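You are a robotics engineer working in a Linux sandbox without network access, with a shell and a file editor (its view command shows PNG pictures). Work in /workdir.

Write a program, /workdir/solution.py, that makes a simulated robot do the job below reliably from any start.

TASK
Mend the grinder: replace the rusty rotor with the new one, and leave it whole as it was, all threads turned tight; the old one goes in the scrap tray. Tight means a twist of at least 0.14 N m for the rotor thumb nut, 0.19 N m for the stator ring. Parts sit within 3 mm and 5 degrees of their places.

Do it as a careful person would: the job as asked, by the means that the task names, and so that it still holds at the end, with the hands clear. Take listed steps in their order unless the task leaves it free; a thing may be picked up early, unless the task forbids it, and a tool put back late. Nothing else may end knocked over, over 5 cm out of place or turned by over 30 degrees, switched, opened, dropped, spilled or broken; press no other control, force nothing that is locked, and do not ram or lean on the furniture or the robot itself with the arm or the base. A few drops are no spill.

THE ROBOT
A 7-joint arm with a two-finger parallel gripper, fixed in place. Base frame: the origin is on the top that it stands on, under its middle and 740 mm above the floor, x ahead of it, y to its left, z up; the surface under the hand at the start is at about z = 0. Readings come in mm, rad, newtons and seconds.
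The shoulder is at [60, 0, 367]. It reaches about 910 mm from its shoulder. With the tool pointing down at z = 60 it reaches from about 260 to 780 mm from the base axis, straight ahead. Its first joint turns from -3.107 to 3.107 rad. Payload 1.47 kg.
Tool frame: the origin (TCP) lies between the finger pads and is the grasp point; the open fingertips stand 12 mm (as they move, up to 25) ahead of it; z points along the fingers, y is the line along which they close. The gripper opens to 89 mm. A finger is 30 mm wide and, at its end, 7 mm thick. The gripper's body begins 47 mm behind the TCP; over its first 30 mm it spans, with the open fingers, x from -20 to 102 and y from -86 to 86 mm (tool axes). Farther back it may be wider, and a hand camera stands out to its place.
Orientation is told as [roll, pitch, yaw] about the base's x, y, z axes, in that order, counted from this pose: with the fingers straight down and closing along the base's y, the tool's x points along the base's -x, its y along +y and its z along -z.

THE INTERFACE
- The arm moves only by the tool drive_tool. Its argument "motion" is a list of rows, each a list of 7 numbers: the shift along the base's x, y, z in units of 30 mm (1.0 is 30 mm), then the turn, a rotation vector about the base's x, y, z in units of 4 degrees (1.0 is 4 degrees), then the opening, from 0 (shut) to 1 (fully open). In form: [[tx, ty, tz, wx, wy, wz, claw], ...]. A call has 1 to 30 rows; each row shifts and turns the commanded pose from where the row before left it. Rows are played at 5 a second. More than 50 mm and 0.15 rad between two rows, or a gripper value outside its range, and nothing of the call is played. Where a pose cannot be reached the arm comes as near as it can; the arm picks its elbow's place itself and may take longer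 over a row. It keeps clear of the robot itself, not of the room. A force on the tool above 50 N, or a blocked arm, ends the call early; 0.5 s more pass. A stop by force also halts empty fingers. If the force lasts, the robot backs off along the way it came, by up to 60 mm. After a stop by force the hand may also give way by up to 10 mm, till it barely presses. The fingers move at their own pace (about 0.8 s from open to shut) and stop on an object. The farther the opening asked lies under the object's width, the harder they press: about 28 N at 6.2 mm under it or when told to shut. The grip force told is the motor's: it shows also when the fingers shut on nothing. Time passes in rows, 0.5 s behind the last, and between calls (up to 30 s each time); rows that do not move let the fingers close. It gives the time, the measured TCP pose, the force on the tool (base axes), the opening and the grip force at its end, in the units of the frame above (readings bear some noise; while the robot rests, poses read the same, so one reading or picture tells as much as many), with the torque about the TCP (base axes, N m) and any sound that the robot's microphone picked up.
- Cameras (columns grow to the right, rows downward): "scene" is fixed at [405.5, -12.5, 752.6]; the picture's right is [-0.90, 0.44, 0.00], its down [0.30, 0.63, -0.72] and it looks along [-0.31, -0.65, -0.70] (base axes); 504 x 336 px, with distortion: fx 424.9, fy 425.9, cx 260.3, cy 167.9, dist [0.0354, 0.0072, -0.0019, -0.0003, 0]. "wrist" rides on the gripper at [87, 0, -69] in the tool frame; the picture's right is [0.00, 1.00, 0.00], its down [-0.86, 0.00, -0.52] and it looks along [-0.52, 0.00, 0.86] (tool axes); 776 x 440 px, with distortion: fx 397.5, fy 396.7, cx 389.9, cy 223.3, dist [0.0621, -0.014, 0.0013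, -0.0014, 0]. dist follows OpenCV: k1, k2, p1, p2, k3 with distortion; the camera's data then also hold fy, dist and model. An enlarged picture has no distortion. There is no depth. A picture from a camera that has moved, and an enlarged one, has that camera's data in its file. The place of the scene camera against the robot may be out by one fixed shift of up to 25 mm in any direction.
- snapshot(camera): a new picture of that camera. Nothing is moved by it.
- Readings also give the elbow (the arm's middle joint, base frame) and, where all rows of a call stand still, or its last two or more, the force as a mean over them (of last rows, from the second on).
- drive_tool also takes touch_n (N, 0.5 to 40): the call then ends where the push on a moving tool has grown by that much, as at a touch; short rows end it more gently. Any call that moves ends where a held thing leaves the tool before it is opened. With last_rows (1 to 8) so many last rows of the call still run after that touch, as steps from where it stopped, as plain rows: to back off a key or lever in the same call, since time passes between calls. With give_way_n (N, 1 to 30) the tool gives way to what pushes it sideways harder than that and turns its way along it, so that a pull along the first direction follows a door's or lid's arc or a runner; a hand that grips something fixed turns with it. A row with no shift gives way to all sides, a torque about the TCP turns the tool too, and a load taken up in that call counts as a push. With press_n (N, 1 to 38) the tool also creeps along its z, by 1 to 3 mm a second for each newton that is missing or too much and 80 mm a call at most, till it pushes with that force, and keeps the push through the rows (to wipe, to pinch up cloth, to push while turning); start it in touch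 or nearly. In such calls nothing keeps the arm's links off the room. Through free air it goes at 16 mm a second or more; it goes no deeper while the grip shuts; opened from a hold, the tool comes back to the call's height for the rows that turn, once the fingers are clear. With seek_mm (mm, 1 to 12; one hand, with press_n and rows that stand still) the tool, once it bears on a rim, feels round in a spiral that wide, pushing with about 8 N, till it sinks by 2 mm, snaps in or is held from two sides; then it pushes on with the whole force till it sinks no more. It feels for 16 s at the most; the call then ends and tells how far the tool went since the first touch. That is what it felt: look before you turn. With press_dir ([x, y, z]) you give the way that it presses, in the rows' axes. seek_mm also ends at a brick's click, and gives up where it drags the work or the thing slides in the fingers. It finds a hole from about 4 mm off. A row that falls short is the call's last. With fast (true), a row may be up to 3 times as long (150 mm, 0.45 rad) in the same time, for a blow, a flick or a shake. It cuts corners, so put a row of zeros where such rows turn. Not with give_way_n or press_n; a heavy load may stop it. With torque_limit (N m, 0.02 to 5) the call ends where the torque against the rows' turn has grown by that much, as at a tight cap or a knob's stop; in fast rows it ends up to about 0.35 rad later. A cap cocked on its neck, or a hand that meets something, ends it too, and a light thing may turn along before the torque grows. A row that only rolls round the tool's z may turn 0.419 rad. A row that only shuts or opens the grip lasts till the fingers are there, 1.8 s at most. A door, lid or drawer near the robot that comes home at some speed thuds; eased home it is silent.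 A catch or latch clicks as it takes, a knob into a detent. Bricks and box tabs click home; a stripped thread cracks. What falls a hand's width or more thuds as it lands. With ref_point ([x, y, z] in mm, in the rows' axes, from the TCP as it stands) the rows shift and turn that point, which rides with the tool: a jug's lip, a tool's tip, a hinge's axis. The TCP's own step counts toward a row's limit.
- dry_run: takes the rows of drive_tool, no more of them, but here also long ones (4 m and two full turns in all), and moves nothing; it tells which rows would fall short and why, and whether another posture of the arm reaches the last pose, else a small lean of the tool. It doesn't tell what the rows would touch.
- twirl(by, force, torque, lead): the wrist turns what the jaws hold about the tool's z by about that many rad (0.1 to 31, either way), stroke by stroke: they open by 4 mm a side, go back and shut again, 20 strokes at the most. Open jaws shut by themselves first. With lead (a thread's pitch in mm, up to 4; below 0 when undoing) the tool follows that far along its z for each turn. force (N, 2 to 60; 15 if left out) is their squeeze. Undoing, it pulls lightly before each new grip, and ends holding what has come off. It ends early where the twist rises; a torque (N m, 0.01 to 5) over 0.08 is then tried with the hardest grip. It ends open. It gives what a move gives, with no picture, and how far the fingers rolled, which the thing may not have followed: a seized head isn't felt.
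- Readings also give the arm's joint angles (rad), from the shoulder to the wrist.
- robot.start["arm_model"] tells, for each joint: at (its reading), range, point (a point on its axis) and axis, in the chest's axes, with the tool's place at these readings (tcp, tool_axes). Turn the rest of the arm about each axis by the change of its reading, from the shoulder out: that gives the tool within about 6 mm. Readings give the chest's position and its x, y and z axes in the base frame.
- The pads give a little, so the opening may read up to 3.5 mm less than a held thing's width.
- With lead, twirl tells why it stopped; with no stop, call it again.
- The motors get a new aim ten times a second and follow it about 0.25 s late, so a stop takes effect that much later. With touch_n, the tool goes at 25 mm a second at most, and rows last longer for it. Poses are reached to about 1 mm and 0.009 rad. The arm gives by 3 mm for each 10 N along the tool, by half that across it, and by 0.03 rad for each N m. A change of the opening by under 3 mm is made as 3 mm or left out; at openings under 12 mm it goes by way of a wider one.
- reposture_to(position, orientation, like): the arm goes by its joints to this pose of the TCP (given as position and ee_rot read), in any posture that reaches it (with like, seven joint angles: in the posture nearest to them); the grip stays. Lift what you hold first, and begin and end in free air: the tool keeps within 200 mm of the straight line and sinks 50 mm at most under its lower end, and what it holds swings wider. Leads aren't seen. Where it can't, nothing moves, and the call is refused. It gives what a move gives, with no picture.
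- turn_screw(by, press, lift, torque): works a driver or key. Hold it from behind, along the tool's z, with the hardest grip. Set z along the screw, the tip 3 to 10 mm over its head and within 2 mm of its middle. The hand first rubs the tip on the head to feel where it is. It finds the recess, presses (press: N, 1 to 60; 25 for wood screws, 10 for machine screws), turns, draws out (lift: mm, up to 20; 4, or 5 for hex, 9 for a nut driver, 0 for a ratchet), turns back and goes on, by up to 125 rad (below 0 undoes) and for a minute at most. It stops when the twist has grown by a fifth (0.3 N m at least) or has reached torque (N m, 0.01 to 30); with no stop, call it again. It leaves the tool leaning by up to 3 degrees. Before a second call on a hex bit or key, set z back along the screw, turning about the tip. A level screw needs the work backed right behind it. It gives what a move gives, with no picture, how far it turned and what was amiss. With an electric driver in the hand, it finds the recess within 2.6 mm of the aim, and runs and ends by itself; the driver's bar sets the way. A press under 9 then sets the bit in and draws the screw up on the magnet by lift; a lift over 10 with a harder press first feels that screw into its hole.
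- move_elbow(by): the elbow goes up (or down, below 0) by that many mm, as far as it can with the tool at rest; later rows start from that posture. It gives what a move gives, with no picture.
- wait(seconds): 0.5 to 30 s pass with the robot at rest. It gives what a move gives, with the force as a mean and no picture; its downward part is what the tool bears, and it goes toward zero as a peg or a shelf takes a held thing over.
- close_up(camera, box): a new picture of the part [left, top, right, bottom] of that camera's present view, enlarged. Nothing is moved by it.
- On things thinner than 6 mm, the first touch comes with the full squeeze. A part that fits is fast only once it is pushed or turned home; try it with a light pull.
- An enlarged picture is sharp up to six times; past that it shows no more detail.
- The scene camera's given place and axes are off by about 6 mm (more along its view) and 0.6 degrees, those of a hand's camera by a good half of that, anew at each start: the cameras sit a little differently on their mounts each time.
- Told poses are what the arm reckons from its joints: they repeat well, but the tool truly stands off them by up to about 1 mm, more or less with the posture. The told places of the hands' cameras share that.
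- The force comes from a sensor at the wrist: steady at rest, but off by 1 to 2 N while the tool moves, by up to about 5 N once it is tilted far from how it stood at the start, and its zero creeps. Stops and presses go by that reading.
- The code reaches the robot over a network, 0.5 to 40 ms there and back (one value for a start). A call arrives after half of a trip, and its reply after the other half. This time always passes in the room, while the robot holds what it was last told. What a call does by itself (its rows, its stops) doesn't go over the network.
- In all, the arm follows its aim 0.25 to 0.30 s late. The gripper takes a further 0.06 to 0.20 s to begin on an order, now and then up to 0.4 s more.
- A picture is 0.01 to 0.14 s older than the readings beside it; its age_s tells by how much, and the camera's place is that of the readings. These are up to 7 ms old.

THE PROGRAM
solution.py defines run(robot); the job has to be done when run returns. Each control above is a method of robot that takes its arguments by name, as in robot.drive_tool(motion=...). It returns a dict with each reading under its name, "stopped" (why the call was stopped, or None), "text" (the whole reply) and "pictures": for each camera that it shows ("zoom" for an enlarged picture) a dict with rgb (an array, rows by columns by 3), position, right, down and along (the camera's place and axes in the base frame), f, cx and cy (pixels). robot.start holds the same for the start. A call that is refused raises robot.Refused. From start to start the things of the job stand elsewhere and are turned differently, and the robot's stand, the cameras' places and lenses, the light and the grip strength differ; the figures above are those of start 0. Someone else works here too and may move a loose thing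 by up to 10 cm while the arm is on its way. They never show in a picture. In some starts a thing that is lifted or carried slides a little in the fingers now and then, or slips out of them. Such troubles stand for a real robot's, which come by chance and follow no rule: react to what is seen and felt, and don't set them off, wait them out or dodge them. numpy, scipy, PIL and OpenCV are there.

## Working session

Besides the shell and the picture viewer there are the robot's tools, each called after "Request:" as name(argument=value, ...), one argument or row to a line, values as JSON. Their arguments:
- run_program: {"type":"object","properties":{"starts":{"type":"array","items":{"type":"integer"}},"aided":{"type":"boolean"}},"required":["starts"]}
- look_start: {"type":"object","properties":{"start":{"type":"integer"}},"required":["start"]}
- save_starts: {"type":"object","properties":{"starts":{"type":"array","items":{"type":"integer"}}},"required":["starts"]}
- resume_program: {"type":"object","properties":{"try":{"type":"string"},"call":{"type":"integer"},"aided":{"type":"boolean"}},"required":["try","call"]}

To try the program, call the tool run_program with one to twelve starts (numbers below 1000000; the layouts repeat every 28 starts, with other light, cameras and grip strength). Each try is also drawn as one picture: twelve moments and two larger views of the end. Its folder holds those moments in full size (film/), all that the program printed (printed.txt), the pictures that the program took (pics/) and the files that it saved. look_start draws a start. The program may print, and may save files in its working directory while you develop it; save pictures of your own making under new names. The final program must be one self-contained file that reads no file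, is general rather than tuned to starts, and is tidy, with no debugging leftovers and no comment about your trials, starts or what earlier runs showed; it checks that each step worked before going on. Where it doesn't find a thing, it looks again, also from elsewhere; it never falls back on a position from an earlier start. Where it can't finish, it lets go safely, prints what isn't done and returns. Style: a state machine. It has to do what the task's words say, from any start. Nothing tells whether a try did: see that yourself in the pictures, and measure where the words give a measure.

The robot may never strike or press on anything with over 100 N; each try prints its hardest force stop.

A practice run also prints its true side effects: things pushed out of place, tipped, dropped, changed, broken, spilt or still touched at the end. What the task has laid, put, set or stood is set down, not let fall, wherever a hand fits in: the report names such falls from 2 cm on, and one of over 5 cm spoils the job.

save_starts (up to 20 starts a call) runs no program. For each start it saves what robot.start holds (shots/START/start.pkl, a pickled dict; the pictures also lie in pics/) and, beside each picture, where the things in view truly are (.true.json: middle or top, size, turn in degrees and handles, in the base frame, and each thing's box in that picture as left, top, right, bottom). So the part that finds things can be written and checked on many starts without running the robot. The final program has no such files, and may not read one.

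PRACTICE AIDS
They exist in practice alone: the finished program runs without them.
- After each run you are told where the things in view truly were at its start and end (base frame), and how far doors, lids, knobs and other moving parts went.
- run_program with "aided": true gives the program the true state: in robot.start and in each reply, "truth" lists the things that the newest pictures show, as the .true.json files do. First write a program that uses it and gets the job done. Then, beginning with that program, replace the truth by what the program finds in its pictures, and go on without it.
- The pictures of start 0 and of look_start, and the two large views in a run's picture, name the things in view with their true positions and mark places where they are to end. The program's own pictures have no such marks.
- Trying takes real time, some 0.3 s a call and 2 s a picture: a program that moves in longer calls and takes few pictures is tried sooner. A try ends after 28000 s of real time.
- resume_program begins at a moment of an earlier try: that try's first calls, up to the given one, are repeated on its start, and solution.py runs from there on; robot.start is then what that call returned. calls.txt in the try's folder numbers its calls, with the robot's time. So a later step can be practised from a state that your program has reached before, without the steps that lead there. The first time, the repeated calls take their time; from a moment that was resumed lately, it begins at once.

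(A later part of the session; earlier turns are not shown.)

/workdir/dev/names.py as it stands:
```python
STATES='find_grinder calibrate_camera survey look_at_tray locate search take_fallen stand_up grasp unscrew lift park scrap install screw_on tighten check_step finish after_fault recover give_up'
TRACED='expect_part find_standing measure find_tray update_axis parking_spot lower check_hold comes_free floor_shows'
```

```bash
cd /workdir && sed -n 420,900p solution.py
```

```text
    def __init__(self, robot):
        self.robot, self.now = robot, robot.start
        self.shoulder = np.add(self.now['chest position'], self.now['arm_model']['point'][1])
        self.opening = min(self.now['grip_width'], FULL_OPENING)
        self.heading = self.bearing(self.position) - self.now['joint angles'][6]
        self.adopt_measured_pose()

    @property
    def position(self):
        return np.array(self.now['position'], float)

    @property
    def roll(self):
        """How far the wrist is rolled from the pose in which the camera is on the side away from the shoulder."""
        return self.bearing(self.aim) - self.heading

    @property
    def axes(self):
        return Rotation.from_euler('xyz', self.now['ee_rot']).as_matrix() * [-1, 1, -1]

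    @property
    def twisted(self):
        """Whether the upper arm or the forearm has turned over, or is about to."""
        return abs(self.now['joint angles'][2]) > 1.5 or abs(self.now['joint angles'][4]) > 1.3 or self.lean > 1

    def adopt_measured_pose(self):
        self.aim, self.turn = self.position, Rotation.from_euler('xyz', self.now['ee_rot'])
        self.heading += wrap(self.now['ee_rot'][2] - np.pi - self.heading)
        self.lean = self.now['ee_rot'][1] if self.now['ee_rot'][1] > 0.03 else 0.0

    def bearing(self, point):
        return np.arctan2(point[1] - self.shoulder[1], point[0] - self.shoulder[0])

    def reach(self, z, lean=0.0, roll=0.0):
        """How far from the shoulder's axis the TCP gets at that height, with a margin."""
        distances, drop = np.arange(NEAREST, 920), self.shoulder[2] - z
        along = drop * np.cos(lean) + distances * np.sin(lean) * np.cos(roll)
        across = np.sqrt(np.maximum(distances ** 2 + drop ** 2 - along ** 2, 0))
        return distances[np.hypot(along - WRIST[0], across - WRIST[1]) < ARM_LENGTH].max(initial=NEAREST)

    def lean_for(self, point):
        """The least lean with which the TCP reaches the point."""
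        distance = apart(point, self.shoulder)
        return next((lean for lean in np.arange(0, 0.7, 0.05) if self.reach(point[2], lean) >= distance), 0.7)

    def within_reach(self, point, heading=0.0, lean=0.0):
        """The nearest point on the same bearing and at the same height that the TCP gets to."""
        bearing = self.bearing(point)
        distance = np.clip(apart(point, self.shoulder), NEAREST, self.reach(point[2], lean, bearing - heading))
        return at(self.shoulder[:2] + distance * unit(bearing), point[2])

    def play(self, poses, **limits):
        """Goes through (aim, heading, lean) poses. Tells whether one of the given limits stopped it."""
        for first in range(0, len(poses), 30):
            rows, origin, last_aim, last_turn = [], self.aim, self.aim, self.turn
            for aim, heading, lean in poses[first:first + 30]:
                turn = attitude(heading, lean)
                rotation = (turn * last_turn.inv()).as_rotvec() / np.radians(4)
                rows.append([*(aim - last_aim) / 30, *rotation, self.opening / FULL_OPENING])
                last_aim, last_turn = aim, turn
            self.now = self.robot.drive_tool(motion=np.array(rows).tolist(), **limits)
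            self.aim, self.turn, self.heading, self.lean = aim, turn, heading, lean
            stopped, text = self.now['stopped'], self.now['text']
            if "row's line" in text:
                way = (aim - origin) / max(np.linalg.norm(aim - origin), 1e-6)
                self.aim = origin + way * ((self.position - origin) @ way)
            elif stopped or 'out of reach' in text or 'press_n' in limits:
                self.adopt_measured_pose()
            if limits and stopped and ('asked' in stopped or 'sank' in stopped):
                return True
            if stopped:
                raise Fault(stopped)
            if 'out of reach' in text:
                raise OutOfReach('a pose is out of reach')
        return False

    def move(self, aim, heading=None, step=40.0, rate=0.13, rest=0, **limits):
        """Goes straight to `aim` in rows of `step` mm and `rate` rad at most, then stands for `rest` rows."""
        shift, turn = aim - self.aim, 0.0 if heading is None else heading - self.heading
        count = int(np.ceil(max(1, np.linalg.norm(shift) / step, abs(turn) / rate)))
        shares = np.minimum(np.arange(1, count + rest + 1) / count, 1)
        return self.play([(self.aim + s * shift, self.heading + s * turn, self.lean) for s in shares], **limits)

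    def move_z(self, z, **options):
        return self.move(at(self.aim, z), **options)

    def rise_to(self, z, **options):
        """Goes up with the tool turned as it is, as far as the joints allow that."""
        for _ in range(8):
            with suppress(OutOfReach):
                return self.move(self.within_reach(at(self.aim, z), self.heading, self.lean), **options)
        raise Fault('the hand does not get up')

    def settle(self, aim, heading=None, **options):
        """Comes to rest at `aim` in free air, and makes up for what the commanded place has drifted."""
        self.move(aim, heading, rest=1, **options)
        if np.linalg.norm(self.position - aim) > 1.1:
            self.aim = self.position
            self.move(aim, rest=1)

    def arc(self, aim, heading, lean, step):
        """The poses from the present one to the given one, on an arc round the shoulder."""
        here = np.array([apart(self.aim, self.shoulder), self.bearing(self.aim), self.aim[2], self.heading, self.lean])
        there = np.array([apart(aim, self.shoulder), self.bearing(aim), aim[2], heading, lean])
        way = there - here
        length = np.linalg.norm([way[0], way[1] * max(here[0], there[0]), way[2]])
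        count = int(np.ceil(max(1, length / step, np.hypot(way[3], way[4]) / 0.13)))
        stops = np.linspace(here, there, count + 1)
        return [(at(self.shoulder[:2] + r * unit(b), z), h, tilt) for r, b, z, h, tilt in stops]

    def swing(self, aim, heading, lean):
        self.follow(self.arc(aim, heading, lean, 45)[1:])

    def follow(self, poses):
        self.play([(self.within_reach(*pose), *pose[1:]) for pose in poses])

    def raise_elbow(self):
        """Long wrist rolls let the elbow sink to one side; this brings it up again."""
        if abs(self.now['joint angles'][2]) > 0.7:
            self.now = self.robot.move_elbow(by=200)

    def unwind(self):
        """Brings the arm back to its usual posture, high over the table."""
        bearing = self.bearing(self.aim)
        with suppress(Fault):
            self.rise_to(max(self.aim[2], 380))
        if self.position[2] < 300:
            raise Fault('the hand is too low for a change of posture')
        self.now = self.robot.reposture_to(position=at(self.shoulder[:2] + 500 * unit(bearing), 380).tolist(),
                                           orientation=[0, 0, float(wrap(bearing + np.pi))],
                                           like=[float(bearing), 0.1, 0, 1.6, 0, 1.3, 0])
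        self.heading = bearing
        self.adopt_measured_pose()

    def travel(self, aim, heading, lean=0.0):
        """Swings the empty hand to a pose, and sees to it that the arm keeps its usual posture."""
        for _ in range(2):
            if self.twisted:
                self.unwind()
            self.raise_elbow()
            self.swing(aim, heading, lean)
            if not self.twisted:
                break

    def set_opening(self, opening):
        self.opening = opening
        self.move(self.aim)


def hand_outline(opening):
    """Points on those sides of the fingers, the gripper's body and the wrist that may face down, in the tool frame."""
    fingers = [(x, side * (opening / 2 + y), z) for x in (-15, 15) for side in (-1, 1)
               for y, z in ((0, FINGER_AHEAD), (8, FINGER_AHEAD), (14, 0), (22, -20), (35, -35))]
    body = [(x, y, -47) for x in np.linspace(-20, 102, 7) for y in np.linspace(-86, 86, 9)]
    camera = [(115, y, -77) for y in (-50, 0, 50)]
    wrist = [(x, y, z) for z in np.linspace(-77, -300, 7) for x, y in ((-55, 0), (-40, -40), (-40, 40))]
    wrist += [(0, y, z) for z in (-210, -255, -300) for y in (-120, -80, 80, 120)]
    return np.array(fingers + body + camera + wrist, float)


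# ---------------------------------------------------------------- the job

class Job:
    """The state machine. Each state is a method that returns the next state."""

    def __init__(self, robot):
        self.robot, self.arm = robot, Arm(robot)
        self.parts = self.lid, self.hopper, self.ring, self.nut, self.old_rotor, self.new_rotor = grinder_parts()
        covers = [self.lid, self.hopper, self.ring, self.nut]
        self.steps = ([(part, 'board') for part in covers] + [(self.old_rotor, 'tray')]
                      + [(part, 'grinder') for part in [self.new_rotor] + covers[::-1]])
        self.mount = np.zeros(6)
        self.camera_offset = np.zeros(3)    # between the told places of the wrist camera and of the tool
        self.views = []
        self.axis = self.frame = self.tray = self.board = None
        self.hold = None        # the held part's foot in the tool frame
        self.width = 0.0        # what the fingers should read while they hold it
        self.tipped = None      # if it is held tipped: its tilt, and the turn from its top to the camera's side
        self.top_way = 0.0      # where the top of the part that was put down tipped last pointed
        self.faults = 0         # of the present step: how often something went wrong,
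        self.missed = []        # where the part was sought or reached for in vain,
        self.spots = []         # where it was to be put down,
        self.headings = []      # and the headings with which the hand did not get it when it had fallen

    def run(self):
        state = self.find_grinder
        try:
            while state:
                try:
                    state = state()
                except (Fault, self.robot.Refused) as fault:
                    state = self.after_fault(fault)
        except Stuck as reason:
            self.give_up(reason)

    @property
    def part(self):
        return self.steps[0][0]

    # ------------------------------------------------------------ what stands where

    def to_base(self, uv):
        return self.axis + np.asarray(uv, float) @ self.frame

    def to_grinder(self, points):
        return (np.asarray(points)[..., :2] - self.axis) @ self.frame.T

    def on_axis(self, part):
        return part.foot is not None and apart(part.foot, self.axis) < 12

    def place_of(self, part, view):
        """Where the part stands: on the grinder, in the tray or on the board."""
        if self.on_axis(part):
            return 'grinder'
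        return 'tray' if self.floor_shows(view, PALE_RED, part.foot, part.radius + np.array([4, 8])) else 'board'

    def standing(self):
        return [part for part in self.parts if part.foot is not None and (self.hold is None or part is not self.part)]

    def others(self):
        return [part for part in self.standing() if part is not self.part]

    def column_top(self, parts=None):
        """The top of the spindle and of these parts on it; of all standing parts, if none are given."""
        tops = [part.foot[2] + part.height for part in parts or self.standing() if self.on_axis(part)]
        return max([SPINDLE_TOP] + tops)

    def gaps(self, points):
        """How far points are beside and above each of the things that stand about, but for the part in work."""
        blocks = [  # middle (u, v), half sizes, radius of the corners, top
            ((0, 56), (60, 114), 0, PLATE_Z + 2),
            ((0, 115), (40, 60), 0, MOTOR_TOP),
            ((50, 115), (15, 25), 0, SWITCH_TOP),
            ((-55, -22), (22, 12), 0, FLANGE_TOP),
            ((0, 0), (0, 0), 45, FLANGE_TOP),
            ((0, 0), (0, 0), 30, self.column_top()),
            (self.to_grinder(self.tray), (57, 57), 0, TRAY_TOP),
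            (self.to_grinder((0, 0)), (0, 0), 200, ROBOT_FOOT_TOP)]
        blocks += [((0, BACK_OF_BOARD + 100 + top / 2), (330, 120), 0, top) for top in LEAFLET_STEPS]
        blocks += [(self.to_grinder(part.foot), (0, 0), r, part.foot[2] + h)
                   for part in self.others() for r, h in part.profile]
        uv = self.to_grinder(points)
        outside = np.array([np.abs(uv - middle) - half for middle, half, *_ in blocks])
        radii, tops = np.array([block[2:] for block in blocks]).T[..., None, None]
        beside = np.linalg.norm(np.maximum(outside, 0), axis=-1) + np.minimum(outside.max(-1), 0) - radii
        return beside, points[..., 2] - tops

    def clearance(self, outlines):
        """For each outline, its least distance from the things that stand about."""
        return np.maximum(*self.gaps(outlines)).min((0, 2))

    def best_heading(self, foot, wanted, lean, askew=0.0):
        """A heading near the wanted one that leaves the open hand room at the part in work, and how much room.

        With `askew` there has to be room also for the hand turned by that much.
        """
        rolls = np.arange(-2.8, 2.81, 0.1)
        if lean:    # a slight lean is for reaching out; a strong one goes to the side, where the wrist stays high
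            rolls = np.zeros(1) if lean < 1 else rolls[np.abs(np.abs(rolls) - 1.5) < 0.55]
        headings = self.arm.bearing(foot) - rolls
        outline = hand_outline(self.part.opening if self.hold is None else self.width + 20)
        outline -= self.nominal_hold(lean)
        room = np.min([self.clearance(np.array([foot + outline @ tool_axes(h + turn, lean).T for h in headings]))
                       for turn in {0, askew}], 0)
        if lean > 1:
            room[[self.arm.reach(60, lean, roll) < apart(foot, self.arm.shoulder) + 25 for roll in rolls]] = -np.inf
        best = np.argmax(np.minimum(room, 22) + 5 * np.minimum(room, 5) - 4 * np.abs(headings - wanted))
        return headings[best], room[best]

    def nominal_hold(self, lean):
        """The foot of the part in work in the tool frame, so that the fingertips stay above it."""
        height = self.part.grip + 15 * np.sin(lean) - FINGER_AHEAD * (1 - np.cos(lean))
        return tool_axes(0, lean).T @ [12 * np.sin(lean), 0, -height]

    def parking_spot(self, leans, askew=0.0):
        """A bare spot of the board near the grinder, and a heading and a lean with which the hand has room there."""
        plan, bare = self.board
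        inside = cv2.distanceTransform(bare.astype(np.uint8), cv2.DIST_L2, 5) * apart(plan[0, 0], plan[0, 1])
        spots, inside = plan[::4, ::4].reshape(-1, 2), inside[::4, ::4].ravel()
        distance = apart(spots, self.arm.shoulder)
        others = np.min([apart(spots, part.foot) for part in self.standing()], 0)
        near, far = 390 if leans[0] < 1 else 490, self.arm.reach(220) - 10
        usable = (inside > self.part.radius + 5) & (others > 75) & (distance > near - 60) & (distance < far)
        cost = (apart(spots, self.axis) / 10 + np.maximum(50 - inside, 0) + np.maximum(105 - others, 0) / 2
                + np.maximum(near - distance, 0) / 5 + sum(40 * (apart(spots, tried) < 40) for tried in self.spots))
        for other in self.others():     # a part is better not carried over another one
            cost += 12 * (off_line(other.foot, self.axis, spots) < self.part.radius + other.radius + 10)
        for end in (self.tray, self.new_rotor.foot):
            cost += 12 * (off_line(spots, self.axis, end) < self.part.radius + self.new_rotor.radius + 10)
        wanted, best, best_cost = self.arm.heading - askew, None, np.inf
        for index, lean in product(np.flatnonzero(usable)[np.argsort(cost[usable])], leans):
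            if cost[index] >= best_cost:
                break
            foot = at(spots[index], BOARD_Z)
            heading, room = self.best_heading(foot, wanted, lean, askew)
            total = cost[index] + 3 * max(20 - room, 0) + 15 * abs(wanted - heading) + 200 * (leans[0] - lean)
            if room > 5 and total < best_cost:
                best, best_cost = (foot, heading, lean), total
        if best is None:
            raise Stuck('there is no room on the board')
        self.spots.append(best[0])
        return best

    def floor_at(self, xy):
        """The height of what a loose part would stand on there."""
        uv, (plan, bare) = self.to_grinder(xy), self.board
        cells = np.clip((xy[..., :2] - plan[0, 0]) / apart(plan[0, 0], plan[0, 1]), 0, len(plan) - 1).astype(int)
        return np.select([(np.abs(uv - (0, 56)) < (60, 114)).all(-1),
                          np.abs(uv - self.to_grinder(self.tray)).max(-1) < 50,
                          filled(bare)[cells[..., 0], cells[..., 1]]], [PLATE_Z, TRAY_Z, BOARD_Z], TABLE_Z)

    def resting_places(self, middle, reach):
        """Points round `middle` on which a fallen part may lie: those of the free floor, and those on the grinder."""
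        plan = grid(middle, int(reach / 5), 5.0).reshape(-1, 2)
        plan = plan[apart(plan, middle) < reach]
        floor = np.c_[plan, self.floor_at(plan)]
        free = np.all([apart(plan, part.foot) > part.radius + 8 for part in self.others()], 0)
        heights = np.arange(self.column_top(self.others()), FLANGE_TOP - 1, -9)[:6]
        return (floor[free & (self.clearance(floor[:, None] + [0, 0, 35]) > 0)],
                np.vstack([at(plan[apart(plan, self.axis) < 42], z) for z in heights]))

    # ------------------------------------------------------------ moving and looking

    def fly(self, aim, heading, lean=0.0):
        """Takes the empty hand to a pose, over everything on the board."""
        arm = self.arm
        cruise = max(self.column_top(), MOTOR_TOP) + FINGER_AHEAD + 22
        if apart(aim, arm.aim) < 15 and abs(heading - arm.heading) < 0.2:
            cruise = min(cruise, aim[2])
        if arm.aim[2] < cruise - 1:
            arm.rise_to(cruise)
        arm.travel(at(aim, max(cruise, aim[2])), heading, lean)
        arm.settle(arm.within_reach(aim, heading, lean))

    def carry(self, aim, heading, lean=0.0):
        """Takes the held part to above that pose, as low as the things on the way allow."""
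        arm, part = self.arm, self.part
        poses = arm.arc(at(aim, arm.aim[2]), heading, lean, 22)
        rim = self.hold + at(part.radius * unit(np.arange(12) * np.pi / 6), 0)
        outline = np.vstack([hand_outline(self.width), rim])
        points = np.array([at(place, 0) + outline @ tool_axes(*turn).T for place, *turn in poses])
        beside, above = self.gaps(points)
        least = np.maximum(np.where(beside < 15, 13 - above, 0).max(0), BOARD_Z + 28 - points[..., 2]).max(1)
        least = np.minimum(np.maximum.accumulate(least), np.maximum.accumulate(least[::-1])[::-1])
        way, z = [], arm.aim[2]
        for start, end, level in zip(poses, poses[1:], np.maximum(least[:-1], least[1:])):
            if abs(level - z) > 10:
                way += [(at(start[0], s), *start[1:]) for s in np.linspace(z, level, int(abs(level - z) / 40) + 2)]
                way += way[-1:] * (level > z).item()
            way.append((at(end[0], z := level), *end[1:]))
        arm.follow(way + way[-1:])

    def look(self):
        picture = self.robot.snapshot(camera='wrist')['pictures']['wrist']
        return View(dict(picture, position=picture['position'] - self.camera_offset), self.mount)

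    def look_from(self, aim, roll=0.0):
        """A picture from a pose near `aim`; the hand leans to see what lies beyond its reach."""
        lean = 0.0 if roll else min(self.arm.lean_for(aim), 0.5)
        self.fly(aim, self.arm.bearing(aim) - roll, lean)
        return self.look()

    def views_round(self, place, z):
        """Pictures of a place from three sides."""
        for roll in (0.0, 1.6, -1.6):
            yield self.look_from(at(place[:2] + (z - 125) * 0.4 * unit(self.arm.bearing(place) - roll), z), roll)

    def board_views(self):
        """Pictures along the board, from high up."""
        across = np.arctan2(*self.frame[1, ::-1])
        for u, side in ((170, -1), (-170, -1), (-100, 1), (100, 1), (300, -1), (-300, -1)):
            aim = self.to_base((u, 45 + 75 * side))
            roll = np.clip(wrap(self.arm.bearing(aim) - across - (side < 0) * np.pi), -2.4, 2.4)
            yield self.look_from(at(aim, 300), roll + 0.01)

    def find_tray(self, view):
        """The middle of the red tray, if all of it shows."""
        plan = grid(self.axis, 160, 3.0)
        red = filled(largest_patch(view.shows(RED, at(plan, TRAY_TOP - 8))))
        whole = view.colours(at(plan, TRAY_TOP - 8))[1][cv2.dilate(red.astype(np.uint8), np.ones((5, 5))) > 0].all()
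        return plan[red].mean(0) if whole and red.sum() * 9 > 95 ** 2 else None

    def floor_shows(self, view, colour, foot, radii):
        """Whether the floor has that colour at these distances from a foot, on the camera's side of it."""
        ways = unit(self.arm.heading + np.linspace(-1.4, 1.4, 15))[:, None]
        return view.shows(colour, at(foot[:2] + ways * np.array(radii)[:, None], foot[2])).mean() > 0.75

    def expect_part(self, view, reach):
        """The foot of the part in work, which should stand within `reach` of where it was left."""
        foot = view.find(self.part, (self.part.foot, reach))
        if foot is None:
            raise Fault(f'the {self.part.name} is not where it was left')
        return foot

    def held(self):
        return self.arm.opening == 0 and abs(self.arm.now['grip_width'] - self.width) < 4

    def close_on(self, width, slack=0.0):
        """Shuts the fingers and checks that they hold something of that width, give or take `slack`."""
        self.arm.set_opening(0)
        self.width = float(np.clip(self.arm.now['grip_width'], width - slack, width + slack))
        if not self.held():
            raise Fault(f'the fingers missed the {self.part.name}')

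    def reach_round(self, aim, top, width, slack=0.0):
        """Lowers the open fingers round the part, whose top is at that height, and closes them."""
        arm = self.arm
        arm.move(at(aim, top + FINGER_AHEAD + 12))
        if arm.move(aim, step=6, rest=1, touch_n=5):
            if arm.position[2] > aim[2] + 5:
                raise Fault(f'the fingers met something on their way round the {self.part.name}')
            arm.move_z(arm.position[2] + 1.5)
        self.close_on(width, slack)
        self.hold = tool_axes(arm.heading, arm.lean).T @ (self.part.foot - arm.aim)

    def check_hold(self):
        """Takes a picture, measures in it how the part sits in the fingers, and returns it."""
        view, arm = self.look(), self.arm
        foot = view.measure(self.part.flanks or self.part.circles, arm.position + arm.axes @ self.hold)
        if foot is not None:
            hold = arm.axes.T @ (foot - arm.position)
            if abs(hold[1]) < 1.5:
                self.hold = hold * [1, 0, 1]
        return view

    def held_foot(self):
        return self.arm.aim + tool_axes(self.arm.heading, self.arm.lean) @ self.hold

    def aim_for(self, foot, heading, lean=0.0):
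        """Where the TCP has to be for the held part to stand at `foot`."""
        return foot - tool_axes(heading, lean) @ self.hold

    def let_go(self, gap=20):
        """Opens the fingers and draws them off the part."""
        arm, part = self.arm, self.part
        if self.hold is not None:
            part.foot = self.held_foot()
            part.turned += arm.heading
        self.hold = self.tipped = None
        arm.set_opening(max(arm.opening, self.width + gap))
        if arm.aim[2] < 220:
            arm.rise_to(arm.aim[2] + 45, step=20)

    # ------------------------------------------------------------ states: getting to know the place

    def find_grinder(self):
        """Looks for the lid: first where the scene camera shows the grinder, then all round the robot."""
        arm = self.arm
        if abs(arm.now['joint angles'][2]) > 0.4:
            arm.unwind()
        arm.rise_to(max(arm.aim[2], 340))
        middle = spot_grinder(View(self.robot.snapshot(camera='scene')['pictures']['scene']))
        places = [arm.shoulder[:2] + 560 * unit(bearing) for bearing in np.arange(-1.6, 1.7, 0.4)]
        for place in ([] if middle is None else [middle] * 2) + places:
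            aim = arm.within_reach(at(place, 330))
            roll = 0.0 if abs(arm.roll) > 1 and apart(aim, arm.aim) < 5 else np.copysign(STROKE, arm.roll)
            arm.travel(aim, arm.bearing(aim) - roll)
            arm.move(aim)
            for foot in (view := self.look()).candidates(self.lid.circles, at(aim, self.lid.seat), 220, 0.5):
                if view.resembles(self.lid, foot):
                    self.axis = foot[:2]
                    return self.calibrate_camera
        raise Stuck('the grinder was not found')

    def calibrate_camera(self):
        """Sees the lid from all sides, which tells how the wrist camera sits and where the spindle is."""
        arm, side = self.arm, np.copysign(1, self.arm.roll)
        views, feet, offsets = [], [], []
        self.camera_offset = np.zeros(3)
        for roll, z, shift in ((2.4, 225, (0, 0)), (1.2, 320, (-30, 50)), (0.0, 225, (-25, -45)),
                               (-1.2, 290, (-35, 45)), (-2.4, 225, (0, 0))):
            heading = arm.bearing(self.axis) - side * roll
            aim = arm.within_reach(at(self.axis + shift @ unit(heading + np.array([0, np.pi / 2])), z))
            arm.travel(aim, heading)
            arm.move(aim)
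            view = View(self.look().picture)
            offsets.append(view.eye - arm.position - arm.axes @ CAMERA)
            for foot in view.candidates(self.lid.circles, at(self.axis, self.lid.seat), 30, 0.4)[:1]:
                views.append(view)
                feet.append(foot)
```

```bash
cd /workdir && sed -n 900,1360p solution.py
```

```text
                feet.append(foot)
        if len(views) < 4:
            raise Fault('the lid does not show from all sides')
        self.mount, foot, error = calibrate(views, self.lid, feet)
        if error > 0.5:
            raise Fault('the views of the lid do not agree')
        self.camera_offset = at(np.mean(offsets, 0), 0)
        self.axis = foot[:2] - self.camera_offset[:2]
        self.views = views
        for part in self.parts[:-1]:
            part.foot = at(self.axis, part.seat)

        def plate_match(yaw):
            self.frame = unit(yaw + np.array([0, np.pi / 2]))
            inside, outside = (at(self.to_base([[(s * u, v) for v in range(-50, 170, 5)] for s in (-1, 1)]), PLATE_Z)
                               for u in (56, 65))
            return sum(view.shows(BLUE, inside).sum() + view.shows(GREEN, outside).sum() for view in views)

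        plate_match(max(np.radians(np.arange(360)), key=plate_match))
        return self.survey

    def survey(self):
        """Maps the bare board and finds the tray and the new rotor."""
        plan = grid(self.axis, 110, 4.0)
        bare = np.any([view.shows(GREEN, at(plan, BOARD_Z)) for view in self.views], 0)
        for count, view in enumerate(self.board_views(), 1):
            bare |= view.shows(GREEN, at(plan, BOARD_Z))
            if self.tray is None:
                self.tray = self.find_tray(view)
            if self.new_rotor.foot is None:
                self.new_rotor.foot = view.find(self.new_rotor, (at(self.arm.aim, BOARD_Z), 260))
            if count > 1 and self.tray is not None and self.new_rotor.foot is not None:
                self.board = plan, cv2.morphologyEx(bare.astype(np.uint8), cv2.MORPH_CLOSE, np.ones((2, 2))) > 0
                return self.begin_step
        raise Stuck('the scrap tray was not found' if self.tray is None else 'the new rotor was not found')

    # ------------------------------------------------------------ states: taking a part

    def begin_step(self):
        """A step is a part and where it has to go."""
        if not self.steps:
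            return self.finish
        return self.look_at_tray if self.steps[0][1] == 'tray' else self.locate

    def look_at_tray(self):
        """Measures the tray's place anew, while the hand is still empty."""
        tray = self.find_tray(self.look_from(at(self.tray, 250)))
        if tray is None:
            tray = next((t for t in map(self.find_tray, self.board_views()) if t is not None), None)
        if tray is None:
            raise Stuck('the scrap tray was not found')
        self.tray = tray
        return self.locate

    def lean_to_reach(self):
        """The lean that the hand needs at the part in work; 0 if it gets there upright."""
        arm, part = self.arm, self.part
        return arm.lean_for(at(part.foot, 150)) + 0.05 if arm.lean_for(part.foot + [0, 0, part.grip]) else 0.0

    def locate(self):
        """Stands the hand over the part and measures its place."""
        arm, part = self.arm, self.part
        for _ in range(3):
            lean = self.lean_to_reach()
            if self.on_axis(part):
                heading = arm.bearing(self.axis) - (STROKE if part.pitch else 0.0)
            else:
                wanted = arm.bearing(self.axis) + (STROKE if part.pitch else 0.0)
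                heading = self.best_heading(part.foot, wanted, lean)[0]
            arm.opening = part.opening
            self.fly(part.foot + [0, 0, part.viewed_from], heading, lean)
            view = self.look()
            foot = self.expect_part(view, 30)
            shift, part.foot = apart(foot, part.foot), foot
            if self.steps[0][1] == 'tray' == self.place_of(part, view):
                return self.check_step
            if shift < 6:
                if foot[2] == part.seat:
                    self.axis = foot[:2]
                return self.grasp
        raise Fault(f'the {part.name} is not where it seemed to be')

    def misses_at(self, foot):
        """How often the part in work was not to be had at that place."""
        return sum(np.linalg.norm(foot - spot) < 10 for spot in self.missed)

    def find_standing(self, views, place):
        """The foot of the part in work, if two views agree that it stands on the grinder or near that place."""
        part, sightings = self.part, []
        areas = [(at(self.axis, part.seat + rise), 12) for rise in range(0, 13, 2)]
        for area in areas + [(at(place, z), 200) for z in (TABLE_Z, BOARD_Z, TRAY_Z, PLATE_Z)]:
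            feet = [foot for view in views if (foot := view.find(part, area)) is not None]
            sightings += [(apart(one, other), (one + other) / 2) for one, other in combinations(feet, 2)]
        for spread, foot in sorted(sightings, key=lambda sighting: sighting[0]):
            on_grinder = foot[2] > PLATE_Z
            missed = self.misses_at(foot) > on_grinder
            taken = not on_grinder and any(apart(foot, other.foot) < 25 for other in self.others())
            if spread < 6 and not missed and not taken and self.to_grinder(foot)[1] < BACK_OF_BOARD:
                return foot if on_grinder else at(foot, self.floor_at(foot))
        return None

    def find_fallen(self, views, place):
        """The pose in which the part in work lies near that place, checked from close by, or None."""
        part = self.part
        guesses = [best_pose(views, part, resting_poses(part, points), self.axis)
                   for points in self.resting_places(place, 170)]
        for score, guess in sorted(guesses, key=lambda guess: -guess[0]):
            if score > part.likeness - 0.09:
                near = at(grid(guess, 3, 5.0).reshape(-1, 2), guess[2] - part.underside(guess[5]))
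                z = max(self.column_top(self.others()), guess[2] + part.underside(-guess[5])) + 50
                views = list(self.views_round(guess, z))
                score, pose = best_pose(views, part, np.vstack([guess, resting_poses(part, near)]), self.axis)
                if score > part.likeness:
                    return pose
                self.arm.rise_to(250)
        return None

    def search(self):
        """Looks for the part from high up: round the place where it was last, along the board, and in front of it."""
        part, (plan, bare) = self.part, self.board
        u, v = self.to_grinder(part.foot)
        along = sorted((-270, -90, 90, 270), key=lambda other: abs(other - u))
        self.arm.rise_to(250)
        for place in self.to_base([(u, min(v, 80))] + [(other, row) for row in (45, -110) for other in along]):
            views = list(self.views_round(place, 250))
            bare |= np.any([view.shows(GREEN, at(plan, BOARD_Z)) for view in views], 0)
            if (foot := self.find_standing(views, place)) is not None:
                part.foot = foot
                return self.locate
            if (pose := self.find_fallen(views, place)) is not None:
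                return partial(self.take_fallen, pose)
        if not self.missed:
            raise Stuck(f'the {part.name} was not found')
        self.missed = []
        return self.search

    def grips(self, pose, lean):
        """The ways to take the part in that pose from above. A leaning hand has only one heading."""
        part, bearing, upright = self.part, self.arm.bearing(pose), pose[5] > 0.75
        yaw, slope = np.arctan2(pose[4], pose[3]), np.hypot(*pose[3:5])
        height, rise, width = part.waist, 8, 2 * part.radius
        if upright:
            height, rise, width = part.grip - FINGER_AHEAD, FINGER_AHEAD + 15 * slope, part.width
        across = pose[:3] + pose[3:] * (height - part.height / 2) + [0, 0, rise], width
        lengthwise = pose[:3] + [0, 0, 8], part.height
        ways, leeway = [(0, 0.0, *across), (1, np.pi, *across)], np.pi / 2 if lean else 0.3
        if slope < 0.25:
            ways, leeway = ways[:1], np.pi
        elif upright:
            ways, leeway = ways + [(1, side * np.pi / 2, *across) for side in (-1, 1)], np.pi / 4
        elif slope > 0.9:
            ways += [(2 if slope > 0.98 else 9, side * np.pi / 2, *lengthwise) for side in (-1, 1)]
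        lowest = part.foot[2] + FINGER_AHEAD + 3 + 15 * np.sin(lean)
        highest = pose[2] + part.underside(-pose[5]) + FINGER_AHEAD - 7
        for (cost, askew, middle, width), roll in product(ways, [0.0] if lean else np.linspace(-2.85, 2.85, 58)):
            heading = bearing - roll
            if (off := abs(wrap(heading - yaw - askew))) > leeway:
                continue
            off *= slope >= 0.25
            opening = min(width + 16 + 0.6 * width * off * slope, FULL_OPENING)
            for shift, lift in product((0, -7, 7, -14, 14), (0, 6, 13)):
                aim = at(middle[:2] + shift * unit(heading), max(middle[2], lowest) + lift)
                if shift == lift == 0 or (abs((aim - pose[:3])[:2] @ unit(heading)) < 16 and aim[2] < highest):
                    extra = 6 * slope * off + abs(roll) / 6 + (abs(shift) + lift) / 3
                    yield Grip(cost + extra, aim, heading, askew, width, opening)

    def best_grip(self, pose, lean):
        """The handiest grip that has room and has not failed before."""
        def cost(grip):
            outline = grip.aim + hand_outline(grip.opening) @ tool_axes(grip.heading, lean).T
            room = self.clearance(outline[None])[0]
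            failed = np.sum(np.cos(np.subtract(self.headings, grip.heading)) > 0.9)
            return grip.cost + max(4 - room, 0) + 20 * (room < 0) + 5 * failed

        return min(self.grips(pose, lean), key=cost)

    def take_fallen(self, pose):
        """Grips a part that has fallen: across its axis, with the camera at its top end, if there is room."""
        arm, part = self.arm, self.part
        if part is self.nut and pose[5] < 0.75 and pose[3:] @ (*unit(self.top_way), 3) < 0:     # its ends look alike
            pose[3:] *= -1
        part.foot = at(pose, max(pose[2] - part.underside(pose[5]), self.floor_at(pose)))
        if self.steps[0][1] == 'tray' and self.floor_at(pose) == TRAY_Z > part.foot[2] - 5:
            return self.end_step
        self.note(f'the {part.name} does not stand up')
        if pose[5] > 0.99 and part.foot[2] < self.floor_at(pose) + 4 and not self.misses_at(part.foot):
            part.foot[2] = self.floor_at(pose)
            return self.locate
        lean, top = self.lean_to_reach(), pose[2] + part.underside(-pose[5])
        grip = self.best_grip(pose, lean)
        self.headings.append(grip.heading)
        arm.opening = grip.opening
        self.fly(at(grip.aim, max(top + 70, self.column_top() + 45)), grip.heading, lean)
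        self.reach_round(grip.aim, top + 5, grip.width, slack=grip.width / 4)
        self.tipped = np.arccos(pose[5]) + lean, grip.askew if abs(self.width - grip.width) < 4 else np.pi
        self.draw_up()
        self.headings = []
        return self.stand_up

    def stand_up(self):
        """Leans the hand till the tipped part is nearly upright, and lets it settle on the board.

        A part that is held the wrong way for that is laid down where there is room to take it anew.
        """
        arm, part, (tilt, askew) = self.arm, self.part, self.tipped
        leans = [0.0] if askew or tilt < 0.3 else np.minimum(tilt, [1.3 if part.radius > 25 else 1.2, 1.05])
        foot, heading, lean = self.parking_spot(leans, askew)
        aim, bearing = foot - tool_axes(heading, lean) @ self.nominal_hold(lean), arm.bearing(foot)
        self.carry(aim, bearing - np.clip(wrap(bearing - heading - askew), -2.8, 2.8))
        if lean:
            self.carry(aim, heading, lean)
        if not arm.move_z(BOARD_Z + 15, step=3, touch_n=3) or not self.held():
            raise Fault(f'the {part.name} did not come down on the board')
        self.let_go()
        part.foot, self.top_way = foot, heading
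        return self.search

    def grasp(self):
        """Takes the standing part and checks how it sits in the fingers."""
        arm, part = self.arm, self.part
        hold = self.nominal_hold(arm.lean)
        aim = part.foot - tool_axes(arm.heading, arm.lean) @ hold
        self.reach_round(aim, part.foot[2] + part.height, part.width)
        part.turned -= arm.heading
        self.check_hold()
        if abs(self.hold[0] - hold[0]) > 8:
            self.let_go()
            raise Fault(f'the fingers took the {part.name} by its side')
        return self.unscrew if part.pitch and self.on_axis(part) else self.lift

    def turn(self, angle, rate, **limits):
        """Turns the held part along its thread; above 0 undoes it. Tells whether a limit stopped it."""
        arm, part = self.arm, self.part
        heading, foot = arm.heading, self.held_foot()
        rise = np.array([0, 0, part.pitch / (2 * np.pi)])
        count = int(np.ceil(abs(angle) / min(rate, 1.5 / (abs(self.hold[0]) + 1))))
        turns = np.linspace(0, angle, count + 1)[1:]
        stopped = arm.play([(self.aim_for(foot + t * rise, heading + t), heading + t, 0.0) for t in turns], **limits)
        part.foot = at(self.axis, part.foot[2]) + (arm.heading - heading) * rise
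        if not self.held():
            raise Fault(f'the fingers lost the {part.name}')
        return stopped

    def regrip(self, roll):
        """Takes the part on its thread anew, with the wrist at that roll. Tells how much the grip alone twists it."""
        arm, part = self.arm, self.part
        arm.set_opening(part.width + 12)
        arm.raise_elbow()
        self.hold = self.nominal_hold(0.0)
        heading = arm.bearing(self.axis) - roll
        arm.settle(self.aim_for(part.foot, heading), heading, step=1.5, rate=0.41)
        zero = arm.now['ft_torque'][2]
        self.close_on(part.width)
        return float(np.clip(arm.now['ft_torque'][2] - zero, -0.1, 0.1))

    def comes_free(self):
        """Whether a light pull raises the held part; if not, the hand goes back."""
        arm = self.arm
        aim, z = arm.aim, arm.position[2]
        arm.move_z(aim[2] + 7, step=1.5, touch_n=9)
        if arm.position[2] > z + 4:
            return True
        arm.move(aim)
        return False

    def unscrew(self):
        """Undoes the part stroke by stroke, till a light pull brings it off its thread."""
        arm, part = self.arm, self.part
        thread_end = part.seat + part.thread - 0.5
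        while part.foot[2] < thread_end + 2 * part.pitch:
            if part.foot[2] > thread_end and self.comes_free():
                return self.lift
            if arm.roll < 0.5 - STROKE:
                self.regrip(STROKE)
            self.turn(arm.roll + STROKE, 0.41)
        raise Fault(f'the {part.name} does not come off its thread')

    def draw_up(self):
        """Raises the held part gently off what it stands on."""
        arm, part = self.arm, self.part
        clear = self.column_top() + self.hold[2] + 8 if apart(self.held_foot(), self.axis) < 25 else 0
        if arm.move_z(max(clear, arm.aim[2] + 8), step=5, touch_n=15):
            raise Fault(f'the {part.name} sticks')
        if not self.held():
            raise Fault(f'the fingers lost the {part.name}')

    def lift(self):
        """Raises the part. One that was taken with a leaning hand is first put down nearer by."""
        self.draw_up()
        goal = 'board' if self.arm.lean else self.steps[0][1]
        return {'board': self.park, 'tray': self.scrap, 'grinder': self.install}[goal]

    # ------------------------------------------------------------ states: putting a part down

    def lower(self, z):
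        """Lowers the held part till it touches, which should be with the TCP at z. Tells how much higher that was."""
        if not self.arm.move_z(z + 8, step=6, touch_n=5):
            self.arm.move_z(z - 6, step=1.5, touch_n=4)
        if not self.held():
            raise Fault(f'the fingers lost the {self.part.name}')
        return self.arm.position[2] - z

    def park(self):
        """Stands the held part on a bare spot of the board."""
        arm, part = self.arm, self.part
        foot, heading, lean = self.parking_spot([arm.lean])
        self.carry(self.aim_for(foot, heading, lean), heading, lean)
        free = self.floor_shows(self.check_hold(), GREEN, foot, part.radius + np.array([-2, 2]))
        if not free or abs(self.lower(self.aim_for(foot, heading, lean)[2])) > 5:
            raise Fault(f'the {part.name} did not come down on the board')
        self.let_go()
        part.foot[2] = BOARD_Z
        return self.check_step

    def scrap(self):
        """Sets the held part down in the tray."""
        arm, part = self.arm, self.part
        heading = arm.bearing(self.tray)
        foot = at(self.tray - (20 * unit(heading) if arm.lean_for(at(self.tray, 45)) else 0), TRAY_Z)
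        lean = arm.lean_for(at(foot, 45))
        aim = foot + [0, 0, self.hold[2] * np.cos(lean) + part.radius * np.sin(lean)]
        self.carry(aim, heading, lean)
        if not self.floor_shows(self.look(), PALE_RED, foot, (35, 45)) or abs(self.lower(aim[2])) > 8:
            raise Fault(f'the {part.name} did not come down in the tray')
        self.let_go(gap=12)
        part.foot[2] = TRAY_Z
        return self.check_step

    def install(self):
        """Brings the part over the spindle and lowers it to its seat, or to the start of its thread."""
        arm, part = self.arm, self.part
        bearing = arm.bearing(self.axis)
        roll = -STROKE if part.pitch else np.clip(wrap(bearing + part.turned), -STROKE, STROKE)
        self.carry(self.aim_for(at(self.axis, part.seat), bearing - roll), bearing - roll)
        self.check_hold()
        aim = self.aim_for(at(self.axis, part.seat + part.thread), arm.heading)
        arm.settle(at(aim, self.column_top() + self.hold[2] + 6))
        centred = self.lower(aim[2]) < 1.5 or arm.move(arm.aim, press_n=8, seek_mm=4)
        rise = arm.position[2] - aim[2]
        if part is self.nut and rise < -2.5:
            self.tipped = np.pi, 0.0
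            raise Fault(f'the {part.name} is upside down and slides over its thread')
        if abs(rise) > 2.5 or not self.held() or (part.pitch and not centred):
            raise Fault(f'the {part.name} did not go into its place')
        if part.pitch:
            return self.screw_on
        self.let_go()
        part.foot = at(self.axis, part.seat)
        return self.check_step

    def screw_on(self):
        """Runs the part down its thread, slowly at the end, till the twist rises."""
        arm, part = self.arm, self.part
        part.foot = at(self.axis, part.seat + part.thread - 1)
        arm.move_z(part.foot[2] + self.hold[2])
        done, length = 0.0, 2 * np.pi * (part.thread - 0.5) / part.pitch
        while done < length + 2 * np.pi:
            if arm.roll > STROKE - 0.3:
                if done < 2.5 * STROKE and self.comes_free():
                    break
                self.regrip(-STROKE)
            heading, quick = arm.heading, length - 1.5 - done
            angle = min(STROKE - arm.roll, quick if quick > 0.3 else np.inf)
            stopped = self.turn(-angle, 0.41 if quick > 0.3 else 0.12, torque_limit=1.1 * part.twist)
            done += heading - arm.heading
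            part.foot[2] = max(part.foot[2], part.seat)
            if stopped:
                if done < length - np.pi:
                    raise Fault(f'the {part.name} binds on its thread')
                return self.tighten
        raise Fault(f'the {part.name} does not take its thread')

    def tighten(self):
        """Turns the part with a new grip till it resists with more than the twist asked for."""
        part = self.part
        for factor in (1.6, 1.6, 1.25):
            part.foot[2] = part.seat
            twist = self.regrip(-0.5)
            if self.turn(-0.9, 0.04, torque_limit=factor * part.twist - twist):
                self.let_go()
                part.foot = at(self.axis, part.seat)
                return self.check_step
        raise Fault(f'the {part.name} does not get tight')

    def check_step(self):
        """Looks whether the part stands where it was put."""
        arm, (part, goal) = self.arm, self.steps[0]
        above = at(arm.aim, part.foot[2] + part.viewed_from)
        arm.settle(arm.within_reach(above, arm.heading, arm.lean))
        view = self.look()
        part.foot = foot = self.expect_part(view, 45 if goal == 'tray' else 15)
        if self.place_of(part, view) != goal:
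            self.note(f'the {part.name} does not get to the {goal}')
            return self.begin_step
        if goal == 'grinder':
            if apart(foot, self.axis) > 5:
                raise Fault(f'the {part.name} is not seated')
            self.axis = foot[:2]
        return self.end_step

    def end_step(self):
        self.steps.pop(0)
        self.faults, self.missed, self.spots, self.headings = 0, [], [], []
        return self.begin_step

    def finish(self):
        with suppress(Fault):
            self.arm.rise_to(330)
        print('The grinder is whole and tight with its new rotor; the rusty one lies in the scrap tray.')

    # ------------------------------------------------------------ states: when something goes wrong

    def note(self, fault):
        """Counts a fault of the present step. A held part gets a few more chances to be put down."""
        self.faults += 1
        if self.faults > TRIES + (0 if self.hold is None else 3):
            raise Stuck(fault)

    def after_fault(self, fault):
        self.note(fault)
        return self.find_grinder if self.board is None else self.recover

    def recover(self):
        """Frees the hand, so that the part in work can be taken anew."""
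        part = self.part
        if self.hold is None:
            self.missed.append(part.foot)
        if self.hold is None or not self.held():
            self.let_go()
            return self.search
        if part.pitch and apart(self.held_foot(), self.axis) < 5 and not self.comes_free():
            self.let_go()
            part.foot = at(self.axis, np.clip(part.foot[2], part.seat, part.seat + part.thread))
            return self.locate
        self.draw_up()
        return self.park if self.tipped is None else self.stand_up

    def give_up(self, reason):
        """Sets down what the hand holds, draws back and tells what is left to do."""
        try:
            if self.hold is not None and self.held():
                self.arm.move_z(FINGER_AHEAD, step=3, touch_n=3)
            if self.arm.opening == 0:
                self.let_go()
            self.arm.rise_to(330)
        except (Fault, self.robot.Refused) as fault:
            print(f'The hand could not draw back: {fault}.')
        left = '; '.join(f'{part.name} to the {goal}' for part, goal in self.steps)
        print(f'Not finished: {reason}. Still to do: {left}.')


def run(robot):
    Job(robot).run()
```

View /workdir/runs/050_start236/film.png

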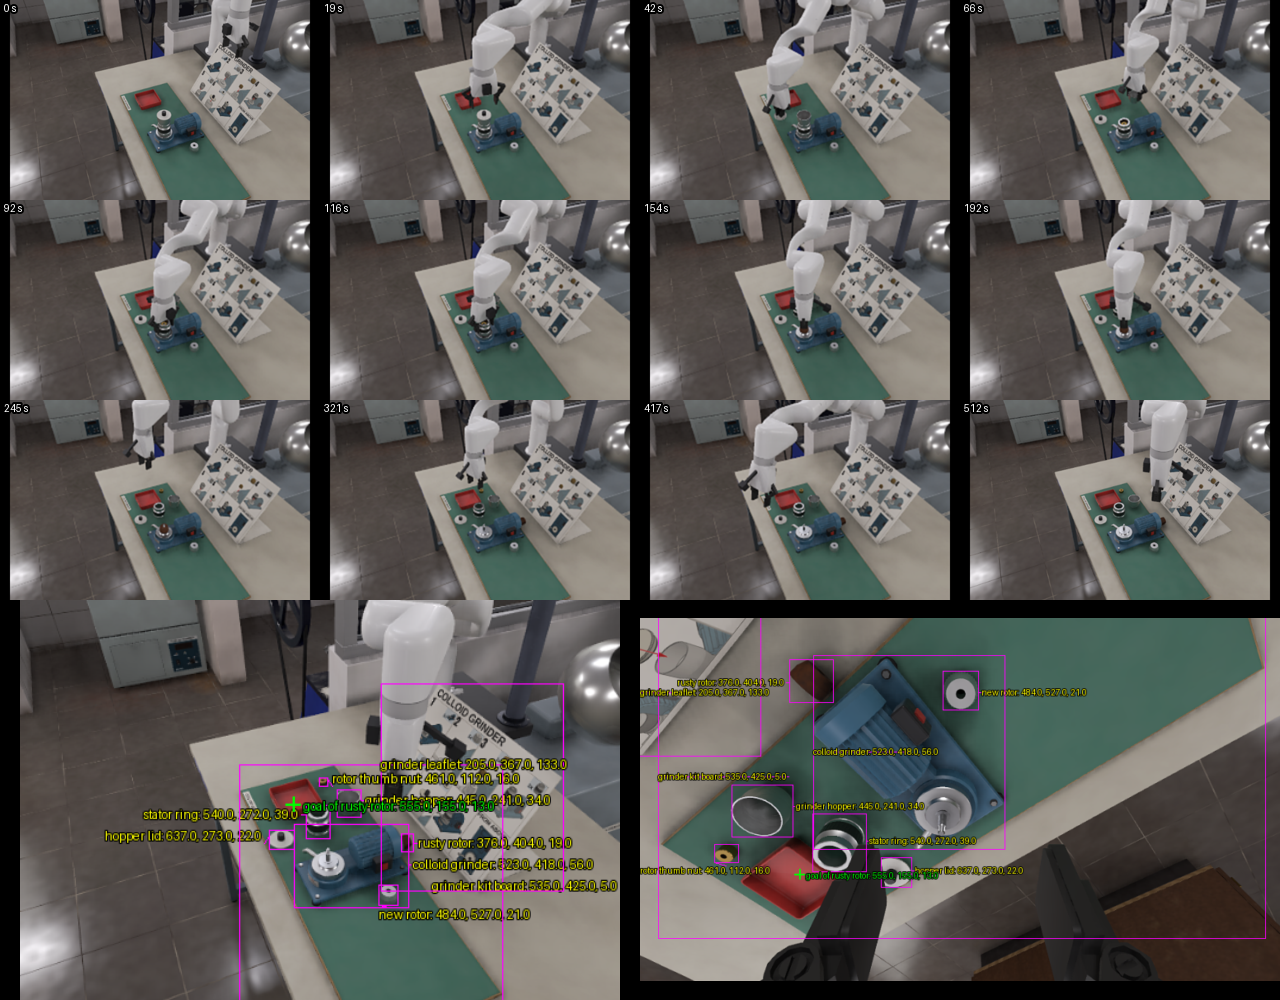

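```bash
cd /workdir && awk 'NR>=150 && NR<=205' runs/050_start236/calls.txt | cut -c1-260; ls runs/050_start236/pics | head -100 | tr '\n' ' '
```

```text
150 235.4 s drive_tool
151 236.6 s drive_tool
152 237.8 s drive_tool
153 238.7 s drive_tool
154 238.8 s snapshot
155 239.6 s drive_tool
156 240.4 s move_elbow
157 245.3 s drive_tool
158 246.2 s drive_tool
159 246.3 s snapshot
160 249.1 s drive_tool
161 250.8 s drive_tool
162 250.8 s snapshot
163 251.9 s drive_tool
164 253.9 s drive_tool
165 255.7 s drive_tool
166 255.7 s snapshot
167 258.1 s drive_tool
168 260.0 s drive_tool
169 261.6 s drive_tool
170 262.8 s drive_tool
171 263.9 s drive_tool
172 264.9 s drive_tool
173 265.8 s drive_tool
174 265.9 s snapshot
175 269.0 s drive_tool
176 270.0 s drive_tool
177 270.0 s snapshot
178 275.8 s drive_tool
179 276.8 s drive_tool
180 276.8 s snapshot
181 290.1 s move_elbow
182 293.3 s drive_tool
183 294.3 s drive_tool
184 294.3 s snapshot
185 297.5 s drive_tool
186 298.4 s drive_tool
187 298.5 s snapshot
188 304.3 s drive_tool
189 305.2 s drive_tool
190 305.3 s snapshot
191 321.4 s drive_tool
192 322.4 s drive_tool
193 323.4 s drive_tool
194 323.4 s snapshot
195 326.6 s drive_tool
196 327.5 s drive_tool
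197 327.6 s snapshot
198 333.2 s drive_tool
199 334.2 s drive_tool
200 334.2 s snapshot
201 336.5 s drive_tool
202 339.8 s drive_tool
203 341.6 s drive_tool
204 342.5 s drive_tool
205 342.6 s snapshot
000_scene.json 000_scene.png 000_wrist.json 000_wrist.png 002_scene.json 002_scene.png 005_wrist.json 005_wrist.png 009_wrist.json 009_wrist.png 012_wrist.json 012_wrist.png 016_wrist.json 016_wrist.png 019_wrist.json 019_wrist.png 023_wrist.json 023_wrist.png 029_wrist.json 029_wrist.png 033_wrist.json 033_wrist.png 036_wrist.json 036_wrist.png 041_wrist.json 041_wrist.png 045_wrist.json 045_wrist.png 052_wrist.json 052_wrist.png 056_wrist.json 056_wrist.png 061_wrist.json 061_wrist.png 066_wrist.json 066_wrist.png 073_wrist.json 073_wrist.png 078_wrist.json 078_wrist.png 083_wrist.json 083_wrist.png 110_wrist.json 110_wrist.png 117_wrist.json 117_wrist.png 124_wrist.json 124_wrist.png 128_wrist.json 128_wrist.png 178_wrist.json 178_wrist.png 184_wrist.json 184_wrist.png 190_wrist.json 190_wrist.png 193_wrist.json 193_wrist.png 197_wrist.json 197_wrist.png 206_wrist.json 206_wrist.png 209_wrist.json 209_wrist.png 213_wrist.json 213_wrist.png 218_wrist.json 218_wrist.png 221_wrist.json 221_wrist.png 224_wrist.json 224_wrist.png 229_wrist.json 229_wrist.png 232_wrist.json 232_wrist.png 235_wrist.json 235_wrist.png 241_wrist.json 241_wrist.png 244_wrist.json 244_wrist.png 247_wrist.json 247_wrist.png 251_wrist.json 251_wrist.png 254_wrist.json 254_wrist.png 257_wrist.json 257_wrist.png 261_wrist.json 261_wrist.png 264_wrist.json 264_wrist.png 267_wrist.json 267_wrist.png 271_wrist.json 271_wrist.png 274_wrist.json 274_wrist.png 
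```

```bash
cd /workdir && cat mont.py; ls runs/050_start236/pics/*.png | sed 's/.*\///' | tr '\n' ' '; echo; cat dev/x_adopt.py; cat build.sh; ls dev
```

```text
import sys,cv2,numpy as np
# usage: mont.py out ncols width files...
out,n,w=sys.argv[1],int(sys.argv[2]),int(sys.argv[3]); fs=sys.argv[4:]
ims=[]
for f in fs:
    im=cv2.imread(f); h=int(im.shape[0]*w/im.shape[1]); im=cv2.resize(im,(w,h),interpolation=cv2.INTER_CUBIC if w>im.shape[1] else cv2.INTER_AREA)
    cv2.putText(im,'/'.join(f.split('/')[-3:]).replace('pics/','')[-28:],(3,14),0,0.45,(0,255,255),1); ims.append(im)
H=max(i.shape[0] for i in ims); ims=[np.pad(i,((0,H-i.shape[0]),(0,0),(0,0))) for i in ims]
while len(ims)%n: ims.append(np.zeros_like(ims[0]))
cv2.imwrite(out,np.vstack([np.hstack(ims[i:i+n]) for i in range(0,len(ims),n)]))
000_scene.png 000_wrist.png 002_scene.png 005_wrist.png 009_wrist.png 012_wrist.png 016_wrist.png 019_wrist.png 023_wrist.png 029_wrist.png 033_wrist.png 036_wrist.png 041_wrist.png 045_wrist.png 052_wrist.png 056_wrist.png 061_wrist.png 066_wrist.png 073_wrist.png 078_wrist.png 083_wrist.png 110_wrist.png 117_wrist.png 124_wrist.png 128_wrist.png 178_wrist.png 184_wrist.png 190_wrist.png 193_wrist.png 197_wrist.png 206_wrist.png 209_wrist.png 213_wrist.png 218_wrist.png 221_wrist.png 224_wrist.png 229_wrist.png 232_wrist.png 235_wrist.png 241_wrist.png 244_wrist.png 247_wrist.png 251_wrist.png 254_wrist.png 257_wrist.png 261_wrist.png 264_wrist.png 267_wrist.png 271_wrist.png 274_wrist.png 277_wrist.png 281_wrist.png 284_wrist.png 287_wrist.png 291_wrist.png 294_wrist.png 297_wrist.png 302_wrist.png 305_wrist.png 308_wrist.png 

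def PRE(job):
    job.arm.adopt_measured_pose(); job.arm.opening=job.arm.now['grip_width']; job.robot.n=76
    job.hopper.foot=at(job.arm.aim,9); job.find_grinder=job.search
    es=job.end_step
    def stop(): es(); print('step done'); return None
    job.end_step=stop
#!/bin/bash
# build.sh [extra.py [run call]]
cd /workdir
{ cat dev/main.py; cat dev/names.py; [ -n "$1" ] && cat $1; [ -n "$2" ] && grep "^$3 " runs/$2/states.txt | tail -1 | awk '{print "RESUME=(\"" $2 "\"," $1 ")"}'; cat dev/wrap.py; } > solution.py; python3 -c "import ast;ast.parse(open('solution.py').read())"
arm1.py
lay.py
lib0.py
log.py
main.py
main_v1.py
main_v2.py
main_v3.py
main_v4.py
main_v5.py
main_v6.py
mount1.npy
mount10.npy
mount12.npy
mount2.npy
mount3.npy
mount4.npy
mount6.npy
names.py
runs.py
set.pkl
t1.py
t2.py
t3.py
t4.py
t5.py
t6.py
t7.py
t8.py
t9.py
t_aim.py
t_all.py
t_band.py
t_bias.py
t_case.py
t_floor.py
t_hold.py
t_set.py
t_share.py
t_slides.py
t_slip.py
t_tip.py
t_turns.py
tip0.py
vis0.py
vis1.py
wrap.py
x_adopt.py
x_drops.py
x_head.py
x_inject.py
x_lay.py
x_nut.py
x_tight.py
```

```bash
cd /workdir && P=runs/050_start236/pics; python3 mont.py /tmp/m236.png 3 520 $P/197_wrist.png $P/206_wrist.png $P/209_wrist.png $P/213_wrist.png $P/218_wrist.png $P/221_wrist.png $P/224_wrist.png $P/229_wrist.png $P/232_wrist.png $P/235_wrist.png $P/241_wrist.png $P/244_wrist.png
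```

```text
(no output)
```

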